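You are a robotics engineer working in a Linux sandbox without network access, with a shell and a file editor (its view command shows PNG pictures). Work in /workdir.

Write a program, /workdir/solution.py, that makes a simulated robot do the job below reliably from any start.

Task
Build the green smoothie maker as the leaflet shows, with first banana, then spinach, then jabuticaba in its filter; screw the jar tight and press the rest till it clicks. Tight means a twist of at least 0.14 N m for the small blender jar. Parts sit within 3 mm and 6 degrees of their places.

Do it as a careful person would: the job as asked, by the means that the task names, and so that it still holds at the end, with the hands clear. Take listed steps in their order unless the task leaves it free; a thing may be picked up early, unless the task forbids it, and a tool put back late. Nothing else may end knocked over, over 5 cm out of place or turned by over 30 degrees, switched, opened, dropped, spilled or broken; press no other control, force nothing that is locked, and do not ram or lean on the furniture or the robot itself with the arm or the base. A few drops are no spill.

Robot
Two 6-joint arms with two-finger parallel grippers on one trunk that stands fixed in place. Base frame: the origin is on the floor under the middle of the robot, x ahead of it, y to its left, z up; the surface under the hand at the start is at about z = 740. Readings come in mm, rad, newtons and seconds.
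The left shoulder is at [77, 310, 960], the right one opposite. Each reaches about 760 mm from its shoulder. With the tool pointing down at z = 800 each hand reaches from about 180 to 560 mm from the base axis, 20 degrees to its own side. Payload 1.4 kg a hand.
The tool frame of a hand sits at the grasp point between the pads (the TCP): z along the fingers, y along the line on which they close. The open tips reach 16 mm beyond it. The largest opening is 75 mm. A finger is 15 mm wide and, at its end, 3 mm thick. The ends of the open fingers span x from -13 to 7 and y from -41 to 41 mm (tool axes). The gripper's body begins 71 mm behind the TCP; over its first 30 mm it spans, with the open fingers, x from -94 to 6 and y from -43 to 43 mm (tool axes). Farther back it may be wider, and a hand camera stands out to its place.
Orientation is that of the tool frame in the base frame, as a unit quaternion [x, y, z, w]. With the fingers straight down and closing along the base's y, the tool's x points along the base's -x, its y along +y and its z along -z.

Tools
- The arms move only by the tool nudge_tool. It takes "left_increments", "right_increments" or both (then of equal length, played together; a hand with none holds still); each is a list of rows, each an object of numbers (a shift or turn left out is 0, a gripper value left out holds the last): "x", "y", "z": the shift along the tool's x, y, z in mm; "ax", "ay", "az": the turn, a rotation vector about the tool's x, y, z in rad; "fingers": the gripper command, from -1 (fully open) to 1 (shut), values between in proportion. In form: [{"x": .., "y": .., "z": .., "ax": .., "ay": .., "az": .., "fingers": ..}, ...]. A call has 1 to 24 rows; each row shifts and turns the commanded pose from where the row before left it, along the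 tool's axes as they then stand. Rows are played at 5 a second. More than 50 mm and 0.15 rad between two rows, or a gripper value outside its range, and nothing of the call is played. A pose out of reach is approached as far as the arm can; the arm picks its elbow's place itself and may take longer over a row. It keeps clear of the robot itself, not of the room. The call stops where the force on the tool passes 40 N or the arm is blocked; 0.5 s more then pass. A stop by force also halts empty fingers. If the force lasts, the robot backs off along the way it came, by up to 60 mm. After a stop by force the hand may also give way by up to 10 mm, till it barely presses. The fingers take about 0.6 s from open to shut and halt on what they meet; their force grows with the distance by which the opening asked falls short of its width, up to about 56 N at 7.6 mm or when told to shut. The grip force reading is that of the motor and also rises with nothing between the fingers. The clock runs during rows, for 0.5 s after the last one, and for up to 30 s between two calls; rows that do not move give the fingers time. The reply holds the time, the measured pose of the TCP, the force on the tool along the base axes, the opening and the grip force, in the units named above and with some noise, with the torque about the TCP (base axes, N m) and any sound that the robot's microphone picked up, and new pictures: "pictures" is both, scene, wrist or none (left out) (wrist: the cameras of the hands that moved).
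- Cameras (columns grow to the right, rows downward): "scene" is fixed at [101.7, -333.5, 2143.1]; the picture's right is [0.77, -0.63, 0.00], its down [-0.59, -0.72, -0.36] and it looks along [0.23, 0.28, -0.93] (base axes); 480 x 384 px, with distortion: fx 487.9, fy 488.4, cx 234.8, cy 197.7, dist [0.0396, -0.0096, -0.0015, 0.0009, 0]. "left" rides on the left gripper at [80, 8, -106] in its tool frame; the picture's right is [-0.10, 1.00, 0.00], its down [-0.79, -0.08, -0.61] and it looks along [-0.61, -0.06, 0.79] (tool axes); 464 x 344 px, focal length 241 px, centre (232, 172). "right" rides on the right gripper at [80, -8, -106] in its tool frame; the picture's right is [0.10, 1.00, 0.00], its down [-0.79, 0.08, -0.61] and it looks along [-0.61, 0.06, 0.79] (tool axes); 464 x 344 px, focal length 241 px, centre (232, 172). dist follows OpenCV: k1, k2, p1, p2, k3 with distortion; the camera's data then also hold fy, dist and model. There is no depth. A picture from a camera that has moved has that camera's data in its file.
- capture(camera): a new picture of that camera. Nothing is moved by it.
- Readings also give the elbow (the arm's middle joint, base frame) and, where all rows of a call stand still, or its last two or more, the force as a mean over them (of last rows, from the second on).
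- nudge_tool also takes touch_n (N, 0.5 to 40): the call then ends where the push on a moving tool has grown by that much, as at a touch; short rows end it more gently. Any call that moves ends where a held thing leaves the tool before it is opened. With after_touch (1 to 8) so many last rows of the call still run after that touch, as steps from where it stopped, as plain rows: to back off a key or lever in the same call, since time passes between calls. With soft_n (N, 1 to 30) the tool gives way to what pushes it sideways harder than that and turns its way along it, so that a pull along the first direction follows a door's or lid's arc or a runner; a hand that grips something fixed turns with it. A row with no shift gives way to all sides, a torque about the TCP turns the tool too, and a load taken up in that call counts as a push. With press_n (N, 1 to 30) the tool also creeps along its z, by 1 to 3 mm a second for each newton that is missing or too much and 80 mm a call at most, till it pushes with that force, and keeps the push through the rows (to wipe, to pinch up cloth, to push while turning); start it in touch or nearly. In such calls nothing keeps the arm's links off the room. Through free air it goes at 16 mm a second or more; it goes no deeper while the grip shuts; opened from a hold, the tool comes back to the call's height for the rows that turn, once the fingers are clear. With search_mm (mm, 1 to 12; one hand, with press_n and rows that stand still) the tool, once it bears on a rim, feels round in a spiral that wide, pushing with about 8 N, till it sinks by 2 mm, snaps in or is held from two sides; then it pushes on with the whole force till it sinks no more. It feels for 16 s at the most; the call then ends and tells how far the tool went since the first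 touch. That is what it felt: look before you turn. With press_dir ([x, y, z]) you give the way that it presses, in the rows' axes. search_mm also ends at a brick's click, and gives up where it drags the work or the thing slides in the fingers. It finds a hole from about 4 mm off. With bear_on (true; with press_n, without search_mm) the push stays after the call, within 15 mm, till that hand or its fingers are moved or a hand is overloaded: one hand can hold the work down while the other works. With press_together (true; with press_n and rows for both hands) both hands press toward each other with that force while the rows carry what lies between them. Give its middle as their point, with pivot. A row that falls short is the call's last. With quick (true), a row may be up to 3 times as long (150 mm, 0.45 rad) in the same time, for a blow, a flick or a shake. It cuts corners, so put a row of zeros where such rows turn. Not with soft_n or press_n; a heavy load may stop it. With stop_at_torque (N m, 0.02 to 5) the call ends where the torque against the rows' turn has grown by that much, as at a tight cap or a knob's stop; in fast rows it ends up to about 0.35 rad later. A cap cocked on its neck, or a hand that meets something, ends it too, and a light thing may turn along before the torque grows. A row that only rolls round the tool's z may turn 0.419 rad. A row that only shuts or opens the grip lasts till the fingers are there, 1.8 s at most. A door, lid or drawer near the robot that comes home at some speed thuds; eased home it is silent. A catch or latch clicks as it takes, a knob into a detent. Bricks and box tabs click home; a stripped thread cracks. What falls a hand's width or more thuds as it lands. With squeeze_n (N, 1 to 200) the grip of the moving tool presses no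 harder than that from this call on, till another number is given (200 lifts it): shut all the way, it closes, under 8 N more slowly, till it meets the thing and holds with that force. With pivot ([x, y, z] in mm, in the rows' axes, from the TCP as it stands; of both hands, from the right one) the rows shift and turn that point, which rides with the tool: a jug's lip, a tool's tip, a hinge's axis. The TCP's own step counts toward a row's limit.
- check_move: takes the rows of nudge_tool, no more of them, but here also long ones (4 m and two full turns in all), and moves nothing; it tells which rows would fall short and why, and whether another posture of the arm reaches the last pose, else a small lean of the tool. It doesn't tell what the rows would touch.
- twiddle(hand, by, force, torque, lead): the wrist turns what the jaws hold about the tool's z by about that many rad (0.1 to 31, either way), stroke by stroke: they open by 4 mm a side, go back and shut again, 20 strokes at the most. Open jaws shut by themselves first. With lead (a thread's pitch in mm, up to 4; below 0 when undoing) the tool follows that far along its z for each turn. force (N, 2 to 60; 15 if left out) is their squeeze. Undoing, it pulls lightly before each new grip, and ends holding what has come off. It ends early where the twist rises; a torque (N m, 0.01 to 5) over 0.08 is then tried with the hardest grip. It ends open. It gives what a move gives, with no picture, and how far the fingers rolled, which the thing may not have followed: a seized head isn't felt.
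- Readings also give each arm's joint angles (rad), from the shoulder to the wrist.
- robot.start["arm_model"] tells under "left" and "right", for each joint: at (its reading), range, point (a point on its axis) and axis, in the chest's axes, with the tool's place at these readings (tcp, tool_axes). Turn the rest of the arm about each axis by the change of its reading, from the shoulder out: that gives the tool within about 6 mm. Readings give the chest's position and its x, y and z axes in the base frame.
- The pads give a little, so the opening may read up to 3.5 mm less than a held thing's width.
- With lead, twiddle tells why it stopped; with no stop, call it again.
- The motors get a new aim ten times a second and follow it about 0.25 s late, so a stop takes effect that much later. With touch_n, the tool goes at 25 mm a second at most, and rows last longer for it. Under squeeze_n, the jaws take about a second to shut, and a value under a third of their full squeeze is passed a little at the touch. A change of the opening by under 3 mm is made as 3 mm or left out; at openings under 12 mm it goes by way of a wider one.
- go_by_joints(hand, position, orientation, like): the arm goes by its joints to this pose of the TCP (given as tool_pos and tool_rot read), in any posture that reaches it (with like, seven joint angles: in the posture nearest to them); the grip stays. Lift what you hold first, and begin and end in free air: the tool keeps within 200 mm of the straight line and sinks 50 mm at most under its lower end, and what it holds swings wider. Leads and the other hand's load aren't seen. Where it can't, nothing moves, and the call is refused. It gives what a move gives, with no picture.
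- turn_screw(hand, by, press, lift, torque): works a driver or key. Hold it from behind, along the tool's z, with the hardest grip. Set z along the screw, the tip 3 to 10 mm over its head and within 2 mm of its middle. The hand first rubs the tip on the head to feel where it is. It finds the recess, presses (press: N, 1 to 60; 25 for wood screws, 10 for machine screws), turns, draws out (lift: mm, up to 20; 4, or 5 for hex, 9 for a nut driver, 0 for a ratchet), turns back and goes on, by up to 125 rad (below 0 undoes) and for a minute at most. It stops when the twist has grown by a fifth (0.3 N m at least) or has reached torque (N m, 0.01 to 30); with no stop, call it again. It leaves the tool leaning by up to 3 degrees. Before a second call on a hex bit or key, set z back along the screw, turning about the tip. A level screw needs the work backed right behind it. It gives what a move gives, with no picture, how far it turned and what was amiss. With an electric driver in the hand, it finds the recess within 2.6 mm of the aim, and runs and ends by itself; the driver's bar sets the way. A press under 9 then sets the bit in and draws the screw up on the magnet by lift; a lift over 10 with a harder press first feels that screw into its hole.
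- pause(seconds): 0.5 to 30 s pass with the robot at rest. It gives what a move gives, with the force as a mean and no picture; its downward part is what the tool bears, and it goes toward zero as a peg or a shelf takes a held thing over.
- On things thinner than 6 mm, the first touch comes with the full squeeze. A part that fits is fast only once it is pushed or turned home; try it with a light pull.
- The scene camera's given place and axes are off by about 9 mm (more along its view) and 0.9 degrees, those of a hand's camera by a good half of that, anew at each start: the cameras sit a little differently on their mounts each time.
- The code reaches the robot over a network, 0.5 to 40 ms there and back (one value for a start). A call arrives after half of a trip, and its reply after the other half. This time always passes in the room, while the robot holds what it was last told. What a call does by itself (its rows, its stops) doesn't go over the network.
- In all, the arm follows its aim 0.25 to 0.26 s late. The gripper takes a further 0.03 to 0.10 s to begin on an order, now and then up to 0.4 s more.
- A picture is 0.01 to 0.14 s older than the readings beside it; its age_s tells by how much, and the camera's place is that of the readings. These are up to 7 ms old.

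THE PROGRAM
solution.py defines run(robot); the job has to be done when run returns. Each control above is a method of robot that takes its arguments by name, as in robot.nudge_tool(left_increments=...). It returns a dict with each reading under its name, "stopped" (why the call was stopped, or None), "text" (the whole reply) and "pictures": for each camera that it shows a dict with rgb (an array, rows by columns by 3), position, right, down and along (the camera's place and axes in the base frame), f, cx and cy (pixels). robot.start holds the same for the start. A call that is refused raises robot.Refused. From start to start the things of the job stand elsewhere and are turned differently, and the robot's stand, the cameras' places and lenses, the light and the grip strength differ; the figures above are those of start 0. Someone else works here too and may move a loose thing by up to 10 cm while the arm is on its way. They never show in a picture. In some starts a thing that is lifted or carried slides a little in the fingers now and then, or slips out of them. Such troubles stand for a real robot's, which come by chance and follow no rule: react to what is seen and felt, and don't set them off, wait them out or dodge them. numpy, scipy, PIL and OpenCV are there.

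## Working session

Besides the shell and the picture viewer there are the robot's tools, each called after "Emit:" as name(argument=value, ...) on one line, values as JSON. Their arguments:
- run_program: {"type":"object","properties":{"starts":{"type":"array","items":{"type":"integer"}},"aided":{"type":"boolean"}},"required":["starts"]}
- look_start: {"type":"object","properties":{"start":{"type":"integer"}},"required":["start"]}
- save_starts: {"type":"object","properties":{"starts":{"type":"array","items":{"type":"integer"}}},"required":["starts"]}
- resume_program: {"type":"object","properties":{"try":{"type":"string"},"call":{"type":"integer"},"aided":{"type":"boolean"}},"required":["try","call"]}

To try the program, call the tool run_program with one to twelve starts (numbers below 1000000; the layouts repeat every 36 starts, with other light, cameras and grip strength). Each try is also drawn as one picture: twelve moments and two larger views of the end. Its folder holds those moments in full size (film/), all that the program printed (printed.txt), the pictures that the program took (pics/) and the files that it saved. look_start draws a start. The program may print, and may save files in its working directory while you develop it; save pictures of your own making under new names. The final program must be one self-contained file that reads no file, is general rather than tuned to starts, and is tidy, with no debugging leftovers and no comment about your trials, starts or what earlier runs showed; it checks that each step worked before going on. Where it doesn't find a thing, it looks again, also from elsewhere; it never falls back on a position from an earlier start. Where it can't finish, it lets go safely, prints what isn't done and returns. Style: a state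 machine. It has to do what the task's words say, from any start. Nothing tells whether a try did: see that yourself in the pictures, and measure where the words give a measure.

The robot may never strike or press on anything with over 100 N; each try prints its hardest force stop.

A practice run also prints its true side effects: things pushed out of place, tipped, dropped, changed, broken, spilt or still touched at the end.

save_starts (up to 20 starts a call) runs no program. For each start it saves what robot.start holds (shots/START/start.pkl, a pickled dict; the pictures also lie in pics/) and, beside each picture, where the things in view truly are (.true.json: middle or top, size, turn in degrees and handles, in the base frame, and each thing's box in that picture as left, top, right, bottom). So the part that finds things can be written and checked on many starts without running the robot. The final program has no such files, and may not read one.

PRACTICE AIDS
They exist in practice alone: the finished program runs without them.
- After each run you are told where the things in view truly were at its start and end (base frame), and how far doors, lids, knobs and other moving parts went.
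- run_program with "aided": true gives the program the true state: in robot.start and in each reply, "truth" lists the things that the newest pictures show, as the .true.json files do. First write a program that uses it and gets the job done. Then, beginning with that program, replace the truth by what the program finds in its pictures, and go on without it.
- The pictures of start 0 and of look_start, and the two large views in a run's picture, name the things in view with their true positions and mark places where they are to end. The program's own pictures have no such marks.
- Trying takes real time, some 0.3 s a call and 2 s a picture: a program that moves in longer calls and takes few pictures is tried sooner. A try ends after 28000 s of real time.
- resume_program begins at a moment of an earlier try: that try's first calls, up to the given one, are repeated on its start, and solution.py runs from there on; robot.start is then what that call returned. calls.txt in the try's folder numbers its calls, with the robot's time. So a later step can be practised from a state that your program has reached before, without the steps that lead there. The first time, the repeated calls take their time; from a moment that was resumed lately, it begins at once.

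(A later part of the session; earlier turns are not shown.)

```bash
cd /workdir && ls && wc -l src/* && cat build.sh && cat src/f_job.py
```

```text
V.pkl
V2.pkl
W.pkl
W2.pkl
__pycache__
ba.py
ba2.py
build.sh
cal.pkl
cams.pkl
cams2.pkl
cmd.pkl
core.py
crop.py
dev0.py
dev1.py
devlib.py
finger.pkl
lib0.py
mk.py
mock.py
mont.py
old
pics
plot.py
rep.sh
runs
saved.py
shots
show.py
show2.py
show3.py
solution.py
src
start0
stop.py
t1.py
t2.py
t3.py
t4.py
t_body.py
t_cmd.py
t_cmd2.py
t_cmd3.py
t_fric.py
t_go.py
t_pop.py
t_trim.py
u1.py
u10.py
u11.py
u12.py
u13.py
u14.py
u15.py
u16.py
u17.py
u2.py
u20.py
u21.py
u22.py
u23.py
u24.py
u25.py
u26.py
u27.py
u28.py
u3.py
u30.py
u4.py
u5.py
u6.py
u7.py
u8.py
u9.py
up.py
v
v.png
x1.py
x2.py
x3.py
x4.py
x_cap.py
x_fric.py
x_fruit.py
x_lid.py
x_trim.py
  133 src/a_geometry.py
  101 src/b_shapes.py
  175 src/c_vision.py
  333 src/d_belief.py
  242 src/e_arm.py
  585 src/f_job.py
 1569 total
#!/bin/bash
# build.sh [extra files...] -> solution.py (dev build when extras are given)
cd /workdir; cat src/[a-z]_*.py "$@" > solution.py; cat src/[a-z]_*.py > core.py; python3 -m py_compile solution.py


# ---------------------------------------------------------------- the job

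@dataclass(frozen=True)
class Step:
    """How a part is gripped and set in."""
    name: str
    low: float              # height of the fingertips over its foot
    width: float            # of what they pinch
    squeeze: float          # N
    mouth: float            # height of its foot over the base's deck where it is lined up,
    down: float             # where it is let go,
    seat: float             # and where it comes to rest
    wall: float = 0.0       # radius of the wall that is pinched, unless it is gripped across
    flare: float = 0.0      # rad by which that wall widens upward
    weight: float = 0.0     # N, where it bends the arm
    touch: float = 0.0      # N with which it is set down, unless it is let fall
    face: tuple = ()        # if it clicks: the height of a face to press on, and the fingers' opening for that


STEPS = (
    Step("clutch", 6, 23.5, 40, 14, 3, 0.4, touch=3, face=(17, 14)),
    Step("pad", 0, 30.1, 14, 16, 14, 0, wall=34.2),
    Step("collar", 27, 8.5, 50, 17, 8, 6, wall=45, touch=3, face=(16, 42)),
    Step("impeller", 13.5, 12.7, 50, 51, 23, 22, touch=3),
    Step("gasket", -1, 7.8, 12, 51, 49, 26, wall=35.8),
    Step("jar", 134, 5.1, 200, 52, 36, 35, wall=47.6, flare=0.093, weight=3, touch=1.5),
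    Step("filter", 129, 40.5, 30, 45, 26, 26),
    Step("banana", 27, 26.9, 3.5, 171, 153, 44),
    Step("spinach", 10, 27.6, 3.5, 171, 162, 83.5),
    Step("jabuticaba", 9, 25.5, 3.5, 171, 162, 112.5),
    Step("lid", 15, 46.7, 50, 187, 173.5, 172, touch=3, face=(13, 66)),
    Step("cap", 17, 40.2, 50, 205, 188.5, 187, touch=3, face=(28, 20)),
)
FRUIT = ("banana", "spinach", "jabuticaba")
BALLS = FRUIT[1:]
LANDMARKS = ("base", "collar", "pad", "jar", "filter", "lid")
SEARCH_ORDER = ("pad", "gasket", "clutch", *FRUIT[::-1], "base", "collar", "lid", "filter", "jar", "cap", "impeller")

# Rounds of poses (x, y, z, yaw, pitch) from which the left camera sees the table; the right one mirrors them.
LOOKOUTS = (((330, 300, 1005, 0, 0), (430, 300, 980, 0, 8), (440, 120, 990, -0.4, 20), (320, 300, 935, 0, 45)),
            ((380, 400, 990, -0.5, 20), (380, 200, 990, 0.5, 20), (260, 200, 1000, -0.4, 0), (500, 300, 980, 0, 25)))

MOST_TRIES = 6          # for each part
CLICK_FORCE = 21.0      # N
THREAD_PITCH = 4.0      # the jar is tight after about one turn
STROKE = 1.05           # rad that the wrist turns the jar in one go
STROKE_LOSS = 0.07      # rad that the closing fingers drag it back
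TIGHT = 0.28            # N m over the twist of the free thread


class State(Enum):
    SURVEY = auto()     # find all parts
    LOCATE = auto()     # make sure of the next one
    SEEK = auto()       # find it anew
    GRASP = auto()
    CARRY = auto()
    INSERT = auto()
    RELEASE = auto()
    TAMP = auto()       # press it with the fingertips till it clicks
    CHECK = auto()
    SCREW = auto()
    TIGHTEN = auto()
    FACE = auto()       # turn the jar's handle to where the leaflet has it
    ADVANCE = auto()
    RECOVER = auto()
    PUT_BACK = auto()
    GIVE_UP = auto()
    FINISH = auto()
    END = auto()


class Job:
    """The state machine. Each state has a method of its name, which returns the next state.

    One arm, the worker, handles the part while the other one, the observer, watches from the side.
    """

    def __init__(self, robot):
        self.robot = robot
        self.arms = [Arm(robot, side, slice(i * LIMB_ERRORS, (i + 1) * LIMB_ERRORS)) for i, side in enumerate(SIDES)]
        self.belief = Belief(self.arms)
        for arm in self.arms:
            arm.belief = self.belief
        self.worker, self.observer = self.arms
        self.parts = self.belief.parts
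        self.base = self.parts["base"]
        self.todo, self.tries = list(STEPS), 0
        self.state, self.failed = State.SURVEY, None
        self.origin, self.yaw, self.pitch, self.aside = None, 0.0, 0.0, 0.0     # of the present grip
        self.sank = False                                                       # the part was felt to go in
        self.handle, self.screwed, self.free_twists = None, 0.0, []             # of the jar

    def run(self):
        while self.state is not State.END:
            try:
                self.state = getattr(self, self.state.name.lower())()
            except (Trouble, self.robot.Refused) as trouble:
                print(f"{self.state.name.lower()}: {trouble}")
                if self.state not in (State.RECOVER, State.GIVE_UP, State.FINISH):
                    self.failed = self.state
                self.state = {State.GIVE_UP: State.FINISH, State.FINISH: State.END}.get(self.state, State.RECOVER)
        print(f"Not done: {', '.join(step.name for step in self.todo)}." if self.todo else "The smoothie maker is built.")

    @property
    def step(self):
        return self.todo[0]

    @property
    def part(self):
        return self.parts[self.step.name]

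    @property
    def top(self):
        """The height over the deck of what is built so far."""
        return max(part.foot[2] + part.shape.height for part in self.parts.values()
                   if self.base in (part, part.carrier)) - self.base.foot[2]

    def on_axis(self, height):
        return self.base.foot + height * UP

    def off_seat(self, height):
        """From the place at this height over the deck to the part's foot."""
        return self.part.foot - self.on_axis(height)

    def seat(self, height, deviations):
        self.belief.put(self.part, pose_of(position=height * UP), deviations, self.base)

    def gripping(self):
        return 0.5 * self.step.width < self.worker.opening < self.step.width + 6

    # ------------------------------------------------------------ seeing

    def sight_loose(self, view, but=()):
        """The parts on the table that are seen where they should be, and those that are missed there."""
        shown = [part for part in map(self.parts.get, SEARCH_ORDER) if part.found and not part.carrier
                 and part not in but and self.belief.shown_share(view, part) > 0.45]
        seen = [part for part in shown if self.belief.sight(view, part)]
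        return seen, [part for part in shown if part not in seen]

    def sight_landmarks(self, view, names):
        return any([self.belief.sight(view, part, 0 if part.carrier else 3) for part in map(self.parts.get, names)
                    if self.base in (part, part.carrier) and part is not self.part])

    def watch(self, leeway=3):
        """Both cameras look at the assembly. Tells whether the part was seen."""
        seen = False
        for arm in (self.observer, self.worker):
            view = arm.look()
            if not self.sight_landmarks(view, LANDMARKS[:2]) and arm is self.observer:
                raise Trouble("the base is not seen where it was")
            self.sight_landmarks(view, LANDMARKS[2:])
            seen |= self.belief.sight(view, self.part, leeway)
        return seen

    def lookouts(self):
        return [[(arm, pose_of(leaning(sign * yaw, pitch), (x, sign * y, z)))
                 for arm, sign in zip(self.arms, (1, -1)) for x, y, z, yaw, pitch in poses] for poses in LOOKOUTS]

    def look_for(self, parts, rounds, height_doubt):
        """Looks from round after round of poses till all these parts are found. Tells whether they were."""
        views = []
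        for posts in rounds:
            for arm, pose in posts:
                if parts and pose is not None and arm.reaches(pose, 0.62) and self.part.carrier is not arm:
                    arm.travel(pose, opening=OPEN)
                    views.append(arm.look())
                    self.sight_loose(views[-1], but=parts)
                    parts = [part for part in parts if part.pale or not self.belief.search(views[-1:], part, height_doubt)]
            parts = [part for part in parts if not self.belief.search(views, part, height_doubt)]
        return not parts

    def find_anew(self, arm, part, height_doubt):
        """Looks for the part about its last place, and then all over the table."""
        near = [(arm, arm.vantage(part.foot + part.shape.height / 2 * UP, 330, slant, swing))
                for slant, swing in ((48, 0), (55, 0.5), (55, -0.5), (35, 0))] if part.found else []
        if not self.look_for([part], [near, *self.lookouts()], height_doubt):
            raise Trouble(f"the {part.name} is not to be found")

    def post(self, arm, height):
        """Brings the arm to where it sees the assembly about this height."""
        distance, swing = (400, 0.45) if self.step.name == "jar" else (340 + 0.6 * self.step.wall, 0.25)
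        pose = arm.vantage(self.on_axis(height), distance, 62, swing, below=12)
        if pose is None:
            raise Trouble(f"the {arm.side} arm has no place to watch the base from")
        if np.linalg.norm(pose[:3, 3] - arm.pose[:3, 3]) > 25:
            arm.travel(pose, opening=OPEN)

    def observe(self):
        """Brings the observer to its post, and makes sure of the base."""
        for _ in range(3):
            self.post(self.observer, (self.step.mouth + self.part.shape.height) / 2)
            view = self.observer.look()
            if self.sight_landmarks(view, LANDMARKS[:2]):
                return
            if not self.belief.search([view], self.base, 1.0):
                self.find_anew(self.observer, self.base, 1.0)
        raise Trouble("the base is not seen from the side")

    def find_handle(self, views):
        """Takes the bearing of the jar's handle from the views, near the one that is expected."""
        scores = sum(self.belief.rate_bearings(view, self.part, HANDLE) for view in views)
        if self.handle is not None:
            scores += 0.15 * np.cos(BEARINGS - self.handle)
        self.handle = BEARINGS[scores.argmax()]

    # ------------------------------------------------------------ picking up

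    def survey(self):
        rounds = self.lookouts()
        for arm in self.arms:
            arm.go(next(pose for posted, pose in rounds[0] if posted is arm), opening=OPEN)
            pictures = [Picture(self.robot.start["pictures"][arm.side]), arm.look().picture]
            arm.mount = fit_mount(pictures, arm.mount, OPEN)
        self.look_for([self.parts[name] for name in SEARCH_ORDER if not self.parts[name].found], rounds, 0.7)
        if not self.base.found:
            raise Trouble("the base is not to be found")
        return State.LOCATE

    def locate(self):
        part = self.part
        if not part.found:
            return State.SEEK
        self.worker, self.observer = self.arms if part.foot[1] > 0 else self.arms[::-1]
        self.observe()
        pose = self.worker.vantage(part.foot + part.shape.height / 2 * UP, 235 + 0.6 * part.shape.height, 45)
        if pose is None:
            raise Trouble(f"the {part.name} is out of reach")
        self.worker.travel(pose, opening=self.step.width + 20)
        view = self.worker.look()
        seen, missed = self.sight_loose(view)
        for other in missed:
            if not other.pale and other not in (part, self.base):
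                self.belief.search([view], other, 4.0)
        if part not in seen:
            return State.SEEK
        if part.name == "jar":
            self.handle = None
            self.find_handle([view])
        return State.GRASP

    def seek(self):
        self.tries += 1
        if self.tries > MOST_TRIES:
            return State.GIVE_UP
        self.find_anew(self.worker, self.part, 5.0)
        return State.LOCATE

    def grip(self, foot, yaw, pitch, aside):
        step = self.step
        return fingertips_at(foot + step.low * UP, yaw, pitch, aside, 5.5 if step.flare else 0, step.flare)

    def plan_grip(self):
        """Chooses a grip that is free here and leans far enough to reach the part's place on the base."""
        arm, step, foot, grips = self.worker, self.step, self.part.foot, []
        inner = step.wall if arm.side == "right" else -step.wall
        for aside in {inner, -inner}:
            yaw = arm.toward(self.base.foot, aside)
            needed = 2 + next((pitch for pitch in range(22, 70, 2) if step.name in BALLS or all(
                arm.reaches(self.grip(self.on_axis(z), yaw, pitch, aside)) for z in (step.down, step.mouth))), 70)
            for less, swing in product(range(0, 21, 2), (0, 0.25, -0.25, 0.5, -0.5, 0.8, -0.8)):
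                yaw = arm.toward(foot, aside) + swing
                pose = self.grip(foot, yaw, needed - less, aside)
                by_handle = step.name == "jar" and np.cos(self.handle - yaw - np.sign(aside) * np.pi / 2) > 0.6
                if not by_handle and arm.reaches(pose) and arm.reaches(shifted(pose, 45 * UP)):
                    free = min(arm.clearance(pose, but=self.part), 10)
                    grips.append((free - less - 3 * abs(swing) - 4 * (aside != inner), free, yaw, needed - less, aside))
        grips = [grip for grip in grips if grip[1] > 0]
        if not grips:
            raise Trouble(f"there is no free grip on the {step.name}")
        self.yaw, self.pitch, self.aside = max(grips)[2:]

    def grasp(self):
        arm, part, step = self.worker, self.part, self.step
        self.plan_grip()

        def over(gap):
            return self.grip(part.foot + gap * UP, self.yaw, self.pitch, self.aside)

        clear = part.shape.height - step.low + 10
        arm.travel(over(clear + 20), pace=25)
        seen = self.belief.sight(arm.look(), part)
        arm.go(over(clear), pace=10)
        if not (self.belief.sight(arm.look(), part) or seen):
            return State.SEEK
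        arm.settle(over(0), pace=6)
        self.belief.sight(arm.look(), part)
        if np.linalg.norm(change_between(arm.pose, over(0))[:3]) > 1.5:
            arm.settle(over(0), pace=3)
        arm.set_fingers(0, squeeze_n=step.squeeze)
        if not self.gripping():
            raise Trouble(f"the fingers closed to {arm.opening:.0f} mm on the {step.name}")
        self.origin, self.sank = part.foot, False
        self.belief.put(part, inverse(arm.pose) @ part.pose, np.r_[1, 2, 1, np.radians([2, 3, 2])], arm)
        if step.weight:
            arm.push(-step.weight)
        arm.rise(part.foot[2] + step.low + 35)
        self.belief.sight(arm.look(), part)
        return State.CARRY

    # ------------------------------------------------------------ setting in

    def holding(self, foot, yaw, elbow=0.75):
        """The tool pose that holds the part upright with its foot at this point, or as nearly as the arm reaches."""
        part = self.part
        up = part.local[:3, 2]
        ahead = unit(np.cross((0, 1, 0), up))
        axes = turn(yaw * UP) @ np.array([ahead, np.cross(up, ahead), up])
        pivot = foot + min(part.shape.radius, part.shape.height / 2) * UP
        return self.worker.leaned(pose_of(axes, foot - axes @ part.local[:3, 3]), pivot, elbow)

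    def held_at(self, height, beside=0):
        elbow = 0.75 if height > self.step.mouth or self.step.name in BALLS else 0.62
        return self.holding(self.on_axis(height) + beside, self.worker.toward(self.base.foot, self.aside), elbow)

    @property
    def hover(self):
        return max(self.top + 25, self.step.mouth + 15)

    def slide(self, height, pace, beside=0):
        """Moves the held part along the base's axis."""
        start = self.off_seat(0)[2]
        heights = np.linspace(start, height, int(abs(height - start) / 25) + 2)[1:]
        self.worker.go(*(self.held_at(z, beside) for z in heights), pace=pace)

    def watch_held(self):
        if not self.gripping():
            raise Trouble(f"the {self.step.name} has left the fingers")
        if not self.watch() and not self.watch(leeway=8):
            raise Trouble(f"the {self.step.name} is not seen in the fingers")

    def carry(self):
        self.observe()
        self.worker.travel(self.held_at(self.hover), pace=25)
        self.watch_held()
        while self.off_seat(self.step.mouth)[2] > 90:
            self.slide(self.off_seat(70)[2], pace=8)
            self.watch_held()
        self.slide(self.step.mouth + 4, pace=6)
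        return State.INSERT

    def line_up(self, beside):
        for _ in range(4):
            self.watch_held()
            if np.linalg.norm(change_between(self.worker.pose, self.held_at(self.step.mouth, beside))
                              * (1, 1, 0.4, 40, 40, 0)) < 1.1:
                break
            self.slide(self.step.mouth, 3, beside)

    def insert(self):
        arm, step = self.worker, self.step
        arm.clicked = False
        for beside in (0, 0, *(2.5 * heading(2.5 * k) for k in range(5))):
            self.line_up(beside)
            self.slide(step.down - 1, 2, beside)
            if step.touch:
                arm.push(step.touch)
            self.watch()
            self.sank = self.off_seat(step.down)[2] < 3
            if self.sank:
                if step.face and not step.wall:
                    arm.press(CLICK_FORCE)
                return State.RELEASE
            if step.touch:
                arm.push(-step.weight)
            self.slide(step.mouth, 3, beside)
        raise Trouble(f"the {step.name} does not go in")

    def release(self):
        arm, step = self.worker, self.step
        if arm.effort.any():
            arm.push(0)
        self.seat(step.seat, spread(1.5, 2, 2))
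        arm.set_fingers(max(arm.opening, step.width) + (7 if self.part.shape.rubber else 15))
        arm.rise(self.on_axis(self.top + 20)[2])
        return State.TAMP if step.face and not arm.clicked else State.CHECK

    def tamp(self):
        arm, part = self.worker, self.part
        height, opening = self.step.face

        def over(gap):
            point = part.foot + (height + gap) * UP
            pose = fingertips_at(point, arm.toward(point), self.pitch, ahead=6 if self.step.wall else 0)
            return arm.leaned(pose, point, 0.62)

        arm.go(over(self.top - self.step.seat - height + 15), pace=15, opening=opening)
        self.watch()
        arm.go(over(6), pace=8)
        arm.go(over(-1), pace=3)
        arm.push(3)
        for newtons in (CLICK_FORCE, CLICK_FORCE + 4):
            if not arm.clicked:
                arm.press(newtons)
        arm.push(0)
        arm.rise(self.on_axis(self.top + 20)[2])
        if not arm.clicked:
            raise Trouble(f"the {part.name} does not click")
        return State.CHECK

    def check(self):
        part, step = self.part, self.step
        if step.name not in FRUIT:
            seen = self.watch() or self.watch(leeway=7)
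            if seen and (np.linalg.norm(self.off_seat(step.seat)) > 4.5 or tilt_of(part.pose) > 8):
                raise Trouble(f"the {step.name} sits askew")
            if not seen and not (self.sank and step.touch):
                raise Trouble(f"the {step.name} is not seen in its place")
        self.seat(step.seat, spread(0.5, 1, 0.5))
        return State.SCREW if step.name == "jar" else State.ADVANCE

    def advance(self):
        self.todo.pop(0)
        self.tries = 0
        return State.LOCATE if self.todo else State.FINISH

    # ------------------------------------------------------------ screwing the jar on

    def astride(self, swing, depth, pitch):
        """The worker's pose with the jar's wall between its fingers, which reach so deep below the rim."""
        jar, flare = self.part, self.step.flare
        return fingertips_at(jar.foot + (jar.shape.height - depth) * UP, self.worker.toward(jar.foot) + 0.25 - swing,
                             pitch, flare * depth - 49, 0.55 * max(depth, 0), flare)

    def over_rim(self):
        arm = self.worker
        self.pitch = next((pitch for pitch in range(56, 76, 2) if all(
            arm.reaches(self.astride(swing, -6, pitch), 0.7) for swing in (0, STROKE))), 76)
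        arm.go(self.astride(0, -8, self.pitch), pace=25, opening=24)

    def stroke(self, angle, till_tight=False):
        """Turns the jar clockwise by its rim, pushing it toward its seat. Tells whether it came tight."""
        arm, jar, seat = self.worker, self.part, self.on_axis(6)
        self.over_rim()
        self.belief.sight(arm.look(), jar, 0)
        arm.settle(self.astride(0, 7, self.pitch), pace=5)
        arm.set_fingers(0, squeeze_n=self.step.squeeze)
        if not self.gripping():
            raise Trouble("the fingers missed the jar's rim")
        arm.push(7, seat)
        start, twists, tight = arm.pose, [], False
        poses = [turned_about(seat, -turned * UP) @ start for turned in np.linspace(0, angle, int(angle / 0.08) + 2)[1:]]
        for along in [[pose] for pose in poses] if till_tight else [poses]:
            arm.push(7, seat, along, pace=8 if till_tight else 18)
            twists.append(arm.twist_about(seat))
            tight = till_tight and len(twists) > 1 and np.mean(twists[-2:]) > np.median(self.free_twists) + TIGHT
            if tight:
                break
        turned = -change_between(start, arm.pose)[5] - STROKE_LOSS
        self.handle, self.screwed = self.handle - turned, self.screwed + turned
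        if self.screwed < 1.8 * np.pi:
            self.free_twists.append(twists[-1])
        self.seat(self.step.seat - THREAD_PITCH * min(self.screwed / (2 * np.pi), 1), spread(0.7, 1, 0.5))
        arm.push(0)
        arm.set_fingers(24)
        arm.rise(jar.foot[2] + jar.shape.height + 6)
        return tight

    def spin(self, angle):
        count = int(np.ceil(angle / (STROKE - STROKE_LOSS)))
        for _ in range(count):
            self.stroke(angle / count + STROKE_LOSS)

    def screw(self):
        """Runs the jar down its thread, and leaves the handle where it will stay clear of a hand on the collar."""
        self.observer, self.worker = self.arms
        self.observe()
        self.handle = None if not self.screwed else self.handle
        self.find_handle([arm.look() for arm in self.arms])
        angle = max(5 * (STROKE - STROKE_LOSS) - self.screwed - 0.01, 0)
        if not -1.2 < wrapped(self.handle - angle) < 1.0:
            angle = angle + (self.handle - angle - 0.8) % (2 * np.pi)
        self.spin(angle)
        return State.TIGHTEN

    def tighten(self):
        """The collar would turn with the jar, so the other hand holds it down."""
        holder = self.observer
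        yaw = holder.toward(self.base.foot) - 0.2

        def over(back, gap):
            return fingertips_at(self.on_axis(47 + gap), yaw, 68, ahead=-26 - back)

        self.over_rim()
        for back, gap, pace in ((90, 40, 35), (25, 12, 15), (0, 6, 6)):
            holder.settle(over(back, gap), pace) if not back else holder.go(over(back, gap), pace=pace)
            self.sight_landmarks(holder.look(), LANDMARKS[:2])
        holder.go(over(0, 0), pace=3)
        holder.push(10.5)
        tight, room = False, wrapped(self.handle) + 2.3
        while room > 0.3 and not tight:
            tight = self.stroke(min(STROKE, room), till_tight=True)
            room -= STROKE - STROKE_LOSS
        holder.push(0)
        holder.go(over(10, 10), over(90, 40), pace=12)
        if not tight:
            raise Trouble("the jar is not tight yet")
        self.seat(30, spread(0.5, 1, 0.5))
        return State.FACE

    def face(self):
        """Turns the tight jar on with its collar, till the handle stands a quarter turn from the knob."""
        for attempt in range(3):
            for arm in self.arms:
                self.post(arm, 60)
            views = [arm.look() for arm in self.arms]
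            for view in views:
                self.sight_landmarks(view, LANDMARKS[:2])
            self.find_handle(views)
            knob = BEARINGS[sum(self.belief.rate_bearings(view, self.base, KNOB) for view in views).argmax()]
            angle = (self.handle - knob - np.pi / 2 + 0.12) % (2 * np.pi) - 0.12
            if angle < 0.06 or attempt == 2:
                break
            self.spin(angle - 0.1 if angle > STROKE else angle)
        self.seat(30, spread(0.5, 1, 0.5))
        return State.ADVANCE

    # ------------------------------------------------------------ when something goes wrong

    def recover(self):
        self.tries += 1
        if self.tries > MOST_TRIES:
            return State.GIVE_UP
        if not self.base.found:
            return State.SURVEY
        arm, part, step = self.worker, self.part, self.step
        if part.carrier is arm:
            on_axis = np.linalg.norm(self.off_seat(0)[:2]) < 15
            if self.gripping():
                arm.push(-step.weight)
                if on_axis:
                    self.slide(self.hover, pace=6)
                return State.PUT_BACK if self.tries % 3 == 0 else State.CARRY
            if on_axis:
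                return State.RELEASE
            self.belief.put(part, pose_of(position=(*part.foot[:2], part.shape.rests_at)), spread(30, 5))
        self.let_go()
        if part.carrier is self.base:
            self.observe()
            return {State.RELEASE: State.CHECK, State.TIGHTEN: State.SCREW}.get(self.failed, self.failed)
        return State.LOCATE

    def put_back(self):
        arm, part = self.worker, self.part
        arm.travel(self.holding(self.origin + 30 * UP, self.yaw), pace=25)
        arm.go(self.holding(self.origin, self.yaw), pace=4)
        arm.push(0)
        self.belief.put(part, pose_of(position=self.origin), spread(3, 1, 0.3))
        self.let_go()
        return State.LOCATE

    def let_go(self):
        """Takes both hands off whatever they touch."""
        for arm in (self.worker, self.observer):
            if arm.effort.any():
                arm.push(0)
            if arm.opening < self.step.width + 10:
                arm.set_fingers(self.step.width + 15)
            if arm.clearance(arm.pose) < 10:
                tip = carry(arm.pose, CORNER)
                if arm is self.observer:
                    arm.go(shifted(arm.pose, 30 * UP - 90 * heading(arm.toward(tip))), pace=10)
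                elif np.linalg.norm((tip - self.base.foot)[:2]) < 70:
                    arm.rise(self.on_axis(self.top + 20)[2])
                else:
                    arm.rise(tip[2] + 45)

    def give_up(self):
        if self.part.carrier is self.worker and self.gripping():
            if np.linalg.norm(self.off_seat(0)[:2]) < 15:
                self.slide(self.hover, pace=6)
            self.put_back()
        else:
            self.let_go()
        return State.FINISH

    def finish(self):
        for arm in (self.worker, self.observer):
            arm.travel(next(pose for posted, pose in self.lookouts()[0] if posted is arm))
        return State.END


def run(robot):
    Job(robot).run()
```

```bash
cd /workdir && cat src/e_arm.py
```

```text
# ---------------------------------------------------------------- moving an arm

STILL = [{}, {}]
OPEN = 75.0
CAMERA_TILT = 37.7                      # degrees between a hand camera's axis and the fingers
TIP = np.array([2.0, 0.0, 12.0])        # the middle of the fingertips, in the tool's frame
CORNER = np.array([7.0, 0.0, 15.2])     # their lowest corner when the tool leans

# Balls (tool x, y, z and radius) that fill the camera with its stalk, the gripper's body and the wrist.
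HAND = np.array([(80, 0, -106, 22), (40, 0, -115, 14), (-44, 0, -125, 42), (-44, 0, -175, 42), (-44, 0, -225, 42)]
                + [(x, y, -84, 16) for x in (-8, -44, -80) for y in (-38, 0, 38)], float)
# The same for a finger, with y counted from its gripping face.
FINGER_BALLS = ((2, 1.5, 11, 4), (-2, 3, -5, 7), (-10, 4, -25, 12), (-25, 6, -50, 18))


class Trouble(Exception):
    """Something did not go as it should."""


def fingers_for(opening):
    return float(np.clip(1 - 2 * opening / OPEN, -1, 1))


def between(start, goal, share):
    return displaced(start, share * change_between(start, goal))


def fingertips_at(point, yaw, pitch, aside=0.0, ahead=0.0, flare=0.0):
    """The tool pose with the fingertips as low as the point, and so far to its left and ahead of it.

    The flare (rad) suits the fingers to a wall beside the point that widens upward.
    """
    axes = turn(-np.sign(aside) * flare * heading(yaw)) @ leaning(yaw, pitch)
    point = point + aside * heading(yaw + np.pi / 2) + ahead * heading(yaw)
    return pose_of(axes, point - axes @ TIP * (1, 1, 0) - axes @ CORNER * UP)


def rows_along(poses, times):
    """Rows for nudge_tool that ease along the poses, which take these times (in rows) to reach."""
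    count = int(times[-1] + 2.5)
    speeds = np.minimum(np.minimum(np.arange(count) + 1, count - np.arange(count)), 3)
    marks = np.interp(np.cumsum(speeds) / speeds.sum() * times[-1], times, np.arange(len(poses))) * (1 - 1e-9)
    stops = poses[:1] + [between(poses[int(mark)], poses[int(mark) + 1], mark % 1) for mark in marks]
    steps = [change_between(np.eye(4), inverse(start) @ goal) for start, goal in zip(stops, stops[1:])]
    return [dict(zip(("x", "y", "z", "ax", "ay", "az"), step.tolist())) for step in steps]


class Arm(Limb):
    """An arm that is sent to true poses, and exerts forces by bending its soft joints."""
    STICTION = np.array([0.0049, 0.0055, 0.0045, 0.0045, 0.0035, 0.0035])   # rad by which a joint trails its aim
    STIFFNESS = np.array([80, 80, 80, 12, 12, 12]) * 1000.0                # N mm per rad
    FLEX = np.array([0.1, 0.065, 0.16, 0, 0, 0])                           # share by which the links give as well

    def __init__(self, robot, side, slot):
        super().__init__(side, robot.start, slot)
        self.robot, self.belief = robot, None
        self.lag, self.effort = np.zeros(6), np.zeros(3)
        self.clicked = False

    def nudge(self, rows, **options):
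        for first in range(0, len(rows), 24):
            reply = self.robot.nudge_tool(**{self.side + "_increments": rows[first:first + 24]}, **options)
            for limb in self.belief.limbs:
                before = limb.angles
                limb.read(reply)
                self.belief.note_move(limb, limb.angles - before)
            self.clicked |= any(sound in reply.get("heard", "") for sound in ("click", "snap", "pop"))
            stopped = reply["stopped"] or next((reply[key] for key in reply if "out of reach" in key), None)
            if stopped:
                self.note_aim(self.motors, np.zeros(3))
                raise Trouble(f"the {self.side} arm fell short: {stopped}")

    def angles_for(self, goal, near=None):
        """The joint readings at which the tool truly stands at the goal, and by how much it misses that."""
        near = self.angles if near is None else near
        link = shifted(goal, -self.shift) @ inverse(self.tool)
        angles, miss = self.chain.solve(link, near + self.error(near), self.error(near))
        return angles - self.error(angles - self.error(near)), miss

    def reaches(self, goal, elbow=0.75):
        """Whether the goal is in reach, with the elbow bent by at least so much."""
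        angles, miss = self.angles_for(goal)
        return miss < 0.5 and angles[2] > elbow and (np.abs(angles[:, None] - self.chain.limits) > 0.06).all()

    def toward(self, point, aside=0.0):
        """The yaw at which this arm faces the point, or a place so far to the left of it."""
        way = point - self.chain.points[0]
        return bearing(way) + aside / np.linalg.norm(way[:2])

    def lead(self, angles, force):
        """How far the motors' aim has to lead these joint angles for the tool to exert this force."""
        pose, points, axes = self.chain.forward(angles)
        return np.cross(axes, pose[:3, 3] - points) @ force / self.STIFFNESS

    @property
    def aim(self):
        return self.angles + self.lag + self.lead(self.angles, self.effort)

    def note_aim(self, aim, effort):
        self.lag, self.effort = aim - self.angles - self.lead(self.angles, effort), effort

    def rows_for(self, aims, pace):
        """The rows that lead the motors' aim along these joint angles, by at most pace mm a row."""
        poses = [self.chain.forward(angles)[0] for angles in aims]
        steps = np.array([change_between(*pair) for pair in zip(poses, poses[1:])])
        lengths = np.c_[np.linalg.norm(steps[:, :3], axis=1), 300 * np.linalg.norm(steps[:, 3:], axis=1),
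                        280 * np.abs(np.diff(aims, axis=0))]
        return rows_along(poses, np.r_[0, np.cumsum(lengths.max(1) + 1e-3)] / pace)

    def go(self, *goals, pace=35, opening=None):
        """Moves the tool through these true poses."""
        angles, lag, aims = self.angles, self.lag, [self.aim]
        for start, goal in zip((self.pose, *goals), goals):
            count = int(np.linalg.norm(change_between(start, goal) * np.repeat([1, 200], 3)) / 25) + 1
            for pose in (between(start, goal, share) for share in np.arange(1, count + 1) / count):
                ahead, miss = self.angles_for(pose, angles)
                if miss > 10:
                    raise Trouble(f"the {self.side} arm cannot reach {goal[:3, 3].round()}")
                lag = np.clip(lag + 4 * (ahead - angles), -self.STICTION, self.STICTION)
                aims += [at + lag + self.lead(at, self.effort) for at in (angles, ahead)]
                angles = ahead
        rows = self.rows_for(aims, pace)
        if opening is not None:
            rows[0]["fingers"] = fingers_for(opening)
        self.nudge(rows + STILL)
        if np.abs(aims[-1] - aims[0]).max() > 0.12 and pace > 6:
            self.come_to_rest()
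        self.note_aim(aims[-1], self.effort)
        self.lag = np.clip(self.lag, -self.STICTION, self.STICTION)

    def come_to_rest(self):
        for _ in range(5):
            before = self.angles
            self.nudge([{}])
            if np.abs(self.angles - before).max() < 0.01:
                break

    def settle(self, goal, pace):
        """Moves to a true pose, and makes up for what the soft joints fall short."""
        for attempt in range(4):
            self.go(goal, pace=3 if attempt else pace)
            if np.linalg.norm(change_between(self.pose, goal) * (1, 1, 0.5, 50, 50, 50)) < 0.9:
                break

    def push(self, newtons, toward=None, along=(), pace=8):
        """Pushes down, or toward a point, till further notice. Meanwhile it may strain along some poses."""
        angles, aims = self.angles, [self.aim]
        for pose in along or [self.pose]:
            angles = self.angles_for(pose, angles)[0]
            force = newtons * (-UP if toward is None else unit(toward - pose[:3, 3]))
            aims.append(angles + self.lead(angles, force))
        self.nudge(self.rows_for(aims, pace) + STILL)
        self.note_aim(aims[-1], force)

    def press(self, newtons):
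        """Presses straight down for a moment, from a light touch."""
        aims = np.linspace(self.aim, self.angles + self.lead(self.angles, -newtons * UP) * (1 + self.FLEX), 7)
        pace = 1.4 * newtons
        self.nudge(self.rows_for(aims, pace) + 2 * STILL + self.rows_for(aims[::-1], pace) + STILL)
        self.note_aim(aims[0], self.effort)

    def twist_about(self, point):
        """The anticlockwise torque (N m) on the tool about the vertical through the point."""
        return (self.torque + np.cross(self.pose[:3, 3] - point, self.force) / 1000)[2]

    def set_fingers(self, opening, **options):
        self.nudge([{"fingers": fingers_for(opening)}] + STILL, **options)

    def look(self):
        picture = Picture(self.robot.capture(camera=self.side)["pictures"][self.side])
        for limb in self.belief.limbs:
            picture.cover_gripper(inverse(self.camera) @ limb.pose, limb.opening, PALM if limb is self else BODY)
        return self.view(picture)

    def clearance(self, pose, opening=None, but=None):
        """How far the hand, with what it holds, would stay from the table and from the other parts."""
        half = (self.opening if opening is None else opening) / 2
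        balls = np.vstack([HAND, [(x, sign * (half + y), z, radius) for x, y, z, radius in FINGER_BALLS for sign in (1, -1)]])
        for part in self.belief.parts.values():
            if part.carrier is self:
                balls = np.vstack([balls, np.pad(carry(part.local, part.shape.rims[::8]), ((0, 0), (0, 1)))])
        points, radii = carry(pose, balls[:, :3]), balls[:, 3]
        gaps = points[:, 2] - np.where(radii > 12, BOARD_Z, TABLE_Z - 5)
        for part in self.belief.parts.values():
            if part.found and part is not but and part.carrier is not self:
                foot = part.foot
                for radius, top in part.shape.bulk:
                    beyond = np.c_[np.linalg.norm(points[:, :2] - foot[:2], axis=1) - radius, points[:, 2] - foot[2] - top]
                    gaps = np.minimum(gaps, np.linalg.norm(np.maximum(beyond, 0), axis=1) + np.minimum(beyond.max(1), 0))
        return (gaps - radii).min()

    def leaned(self, pose, pivot, elbow=0.75):
        """The pose, with the fingers swung up about the pivot as far as it takes to bring it within reach."""
        poses = (turned_about(pivot, -np.radians(lean) * pose[:3, 1]) @ pose for lean in range(45))
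        return next((p for p in poses if self.reaches(p, elbow)), pose)

    def drawn_in(self, pose):
        """The pose, or the nearest one to it toward the shoulder that is in easy reach."""
        back = -heading(self.toward(pose[:3, 3]))
        return next((p for p in (shifted(pose, back * step) for step in range(0, 200, 15)) if self.reaches(p)), pose)

    def rise(self, height):
        """Lifts the fingertips straight up to this height."""
        tip = carry(self.pose, CORNER)
        lifts = np.linspace(0, max(height - tip[2], 0), 4)[1:, None] * UP
        self.go(*(self.leaned(shifted(self.pose, lift), tip + lift, 0.62) for lift in lifts), pace=10)

    def travel(self, goal, pace=35, opening=None):
        """Goes to a pose in free air by a way that is in reach and keeps clear of everything known."""
        start, ways = self.pose, []
        ends = [(self.clearance(pose), pose[:3, 3]) for pose in (start, goal)]
        for lift in (None, 0, 40, 90, 150, 220):
            height = max(start[2, 3], goal[2, 3]) + (lift or 0)
            vias = [] if lift is None else [self.drawn_in(shifted(p, UP * (height - p[2, 3]))) for p in (start, goal)]
            stops = [start, *vias, goal]
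            poses = [between(a, b, share) for a, b in zip(stops, stops[1:]) for share in np.linspace(0, 1, 13)]
            if all(self.angles_for(p)[1] < 5 for p in poses[::3]):
                wanted = [min(40, *(gap + 0.4 * np.linalg.norm(p[:3, 3] - at) for gap, at in ends)) for p in poses]
                ways.append((max(want - self.clearance(p) for want, p in zip(wanted, poses)), stops[1:]))
                if ways[-1][0] < 3:
                    break
        lack, stops = min(ways, key=lambda way: way[0], default=(np.inf, None))
        if lack > 25:
            raise Trouble(f"the {self.side} arm has no free way to {goal[:3, 3].round()}")
        self.go(*stops, pace=pace, opening=opening)

    def vantage(self, target, distance, slant, swing=0.0, below=19):
        """A free pose in reach from which the camera has the target so many degrees below its axis.

        The slant is that of the line of sight, in degrees from straight down. The swing (rad) turns
        that line toward the robot's middle.
        """
        yaw = self.toward(target) + (swing if self.side == "right" else -swing)
        for farther, flatter in product((0, 40, -30), (0, -8, 8, -16, 16, -24, 24)):
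            axes = leaning(yaw, slant + flatter + below - CAMERA_TILT)
            eye = target - (distance + farther) * leaning(yaw, slant + flatter)[:, 2]
            pose = pose_of(axes, eye - axes @ self.mount[:3, 3])
            if self.reaches(pose) and self.clearance(pose) > 25:
                return pose
        return None
```

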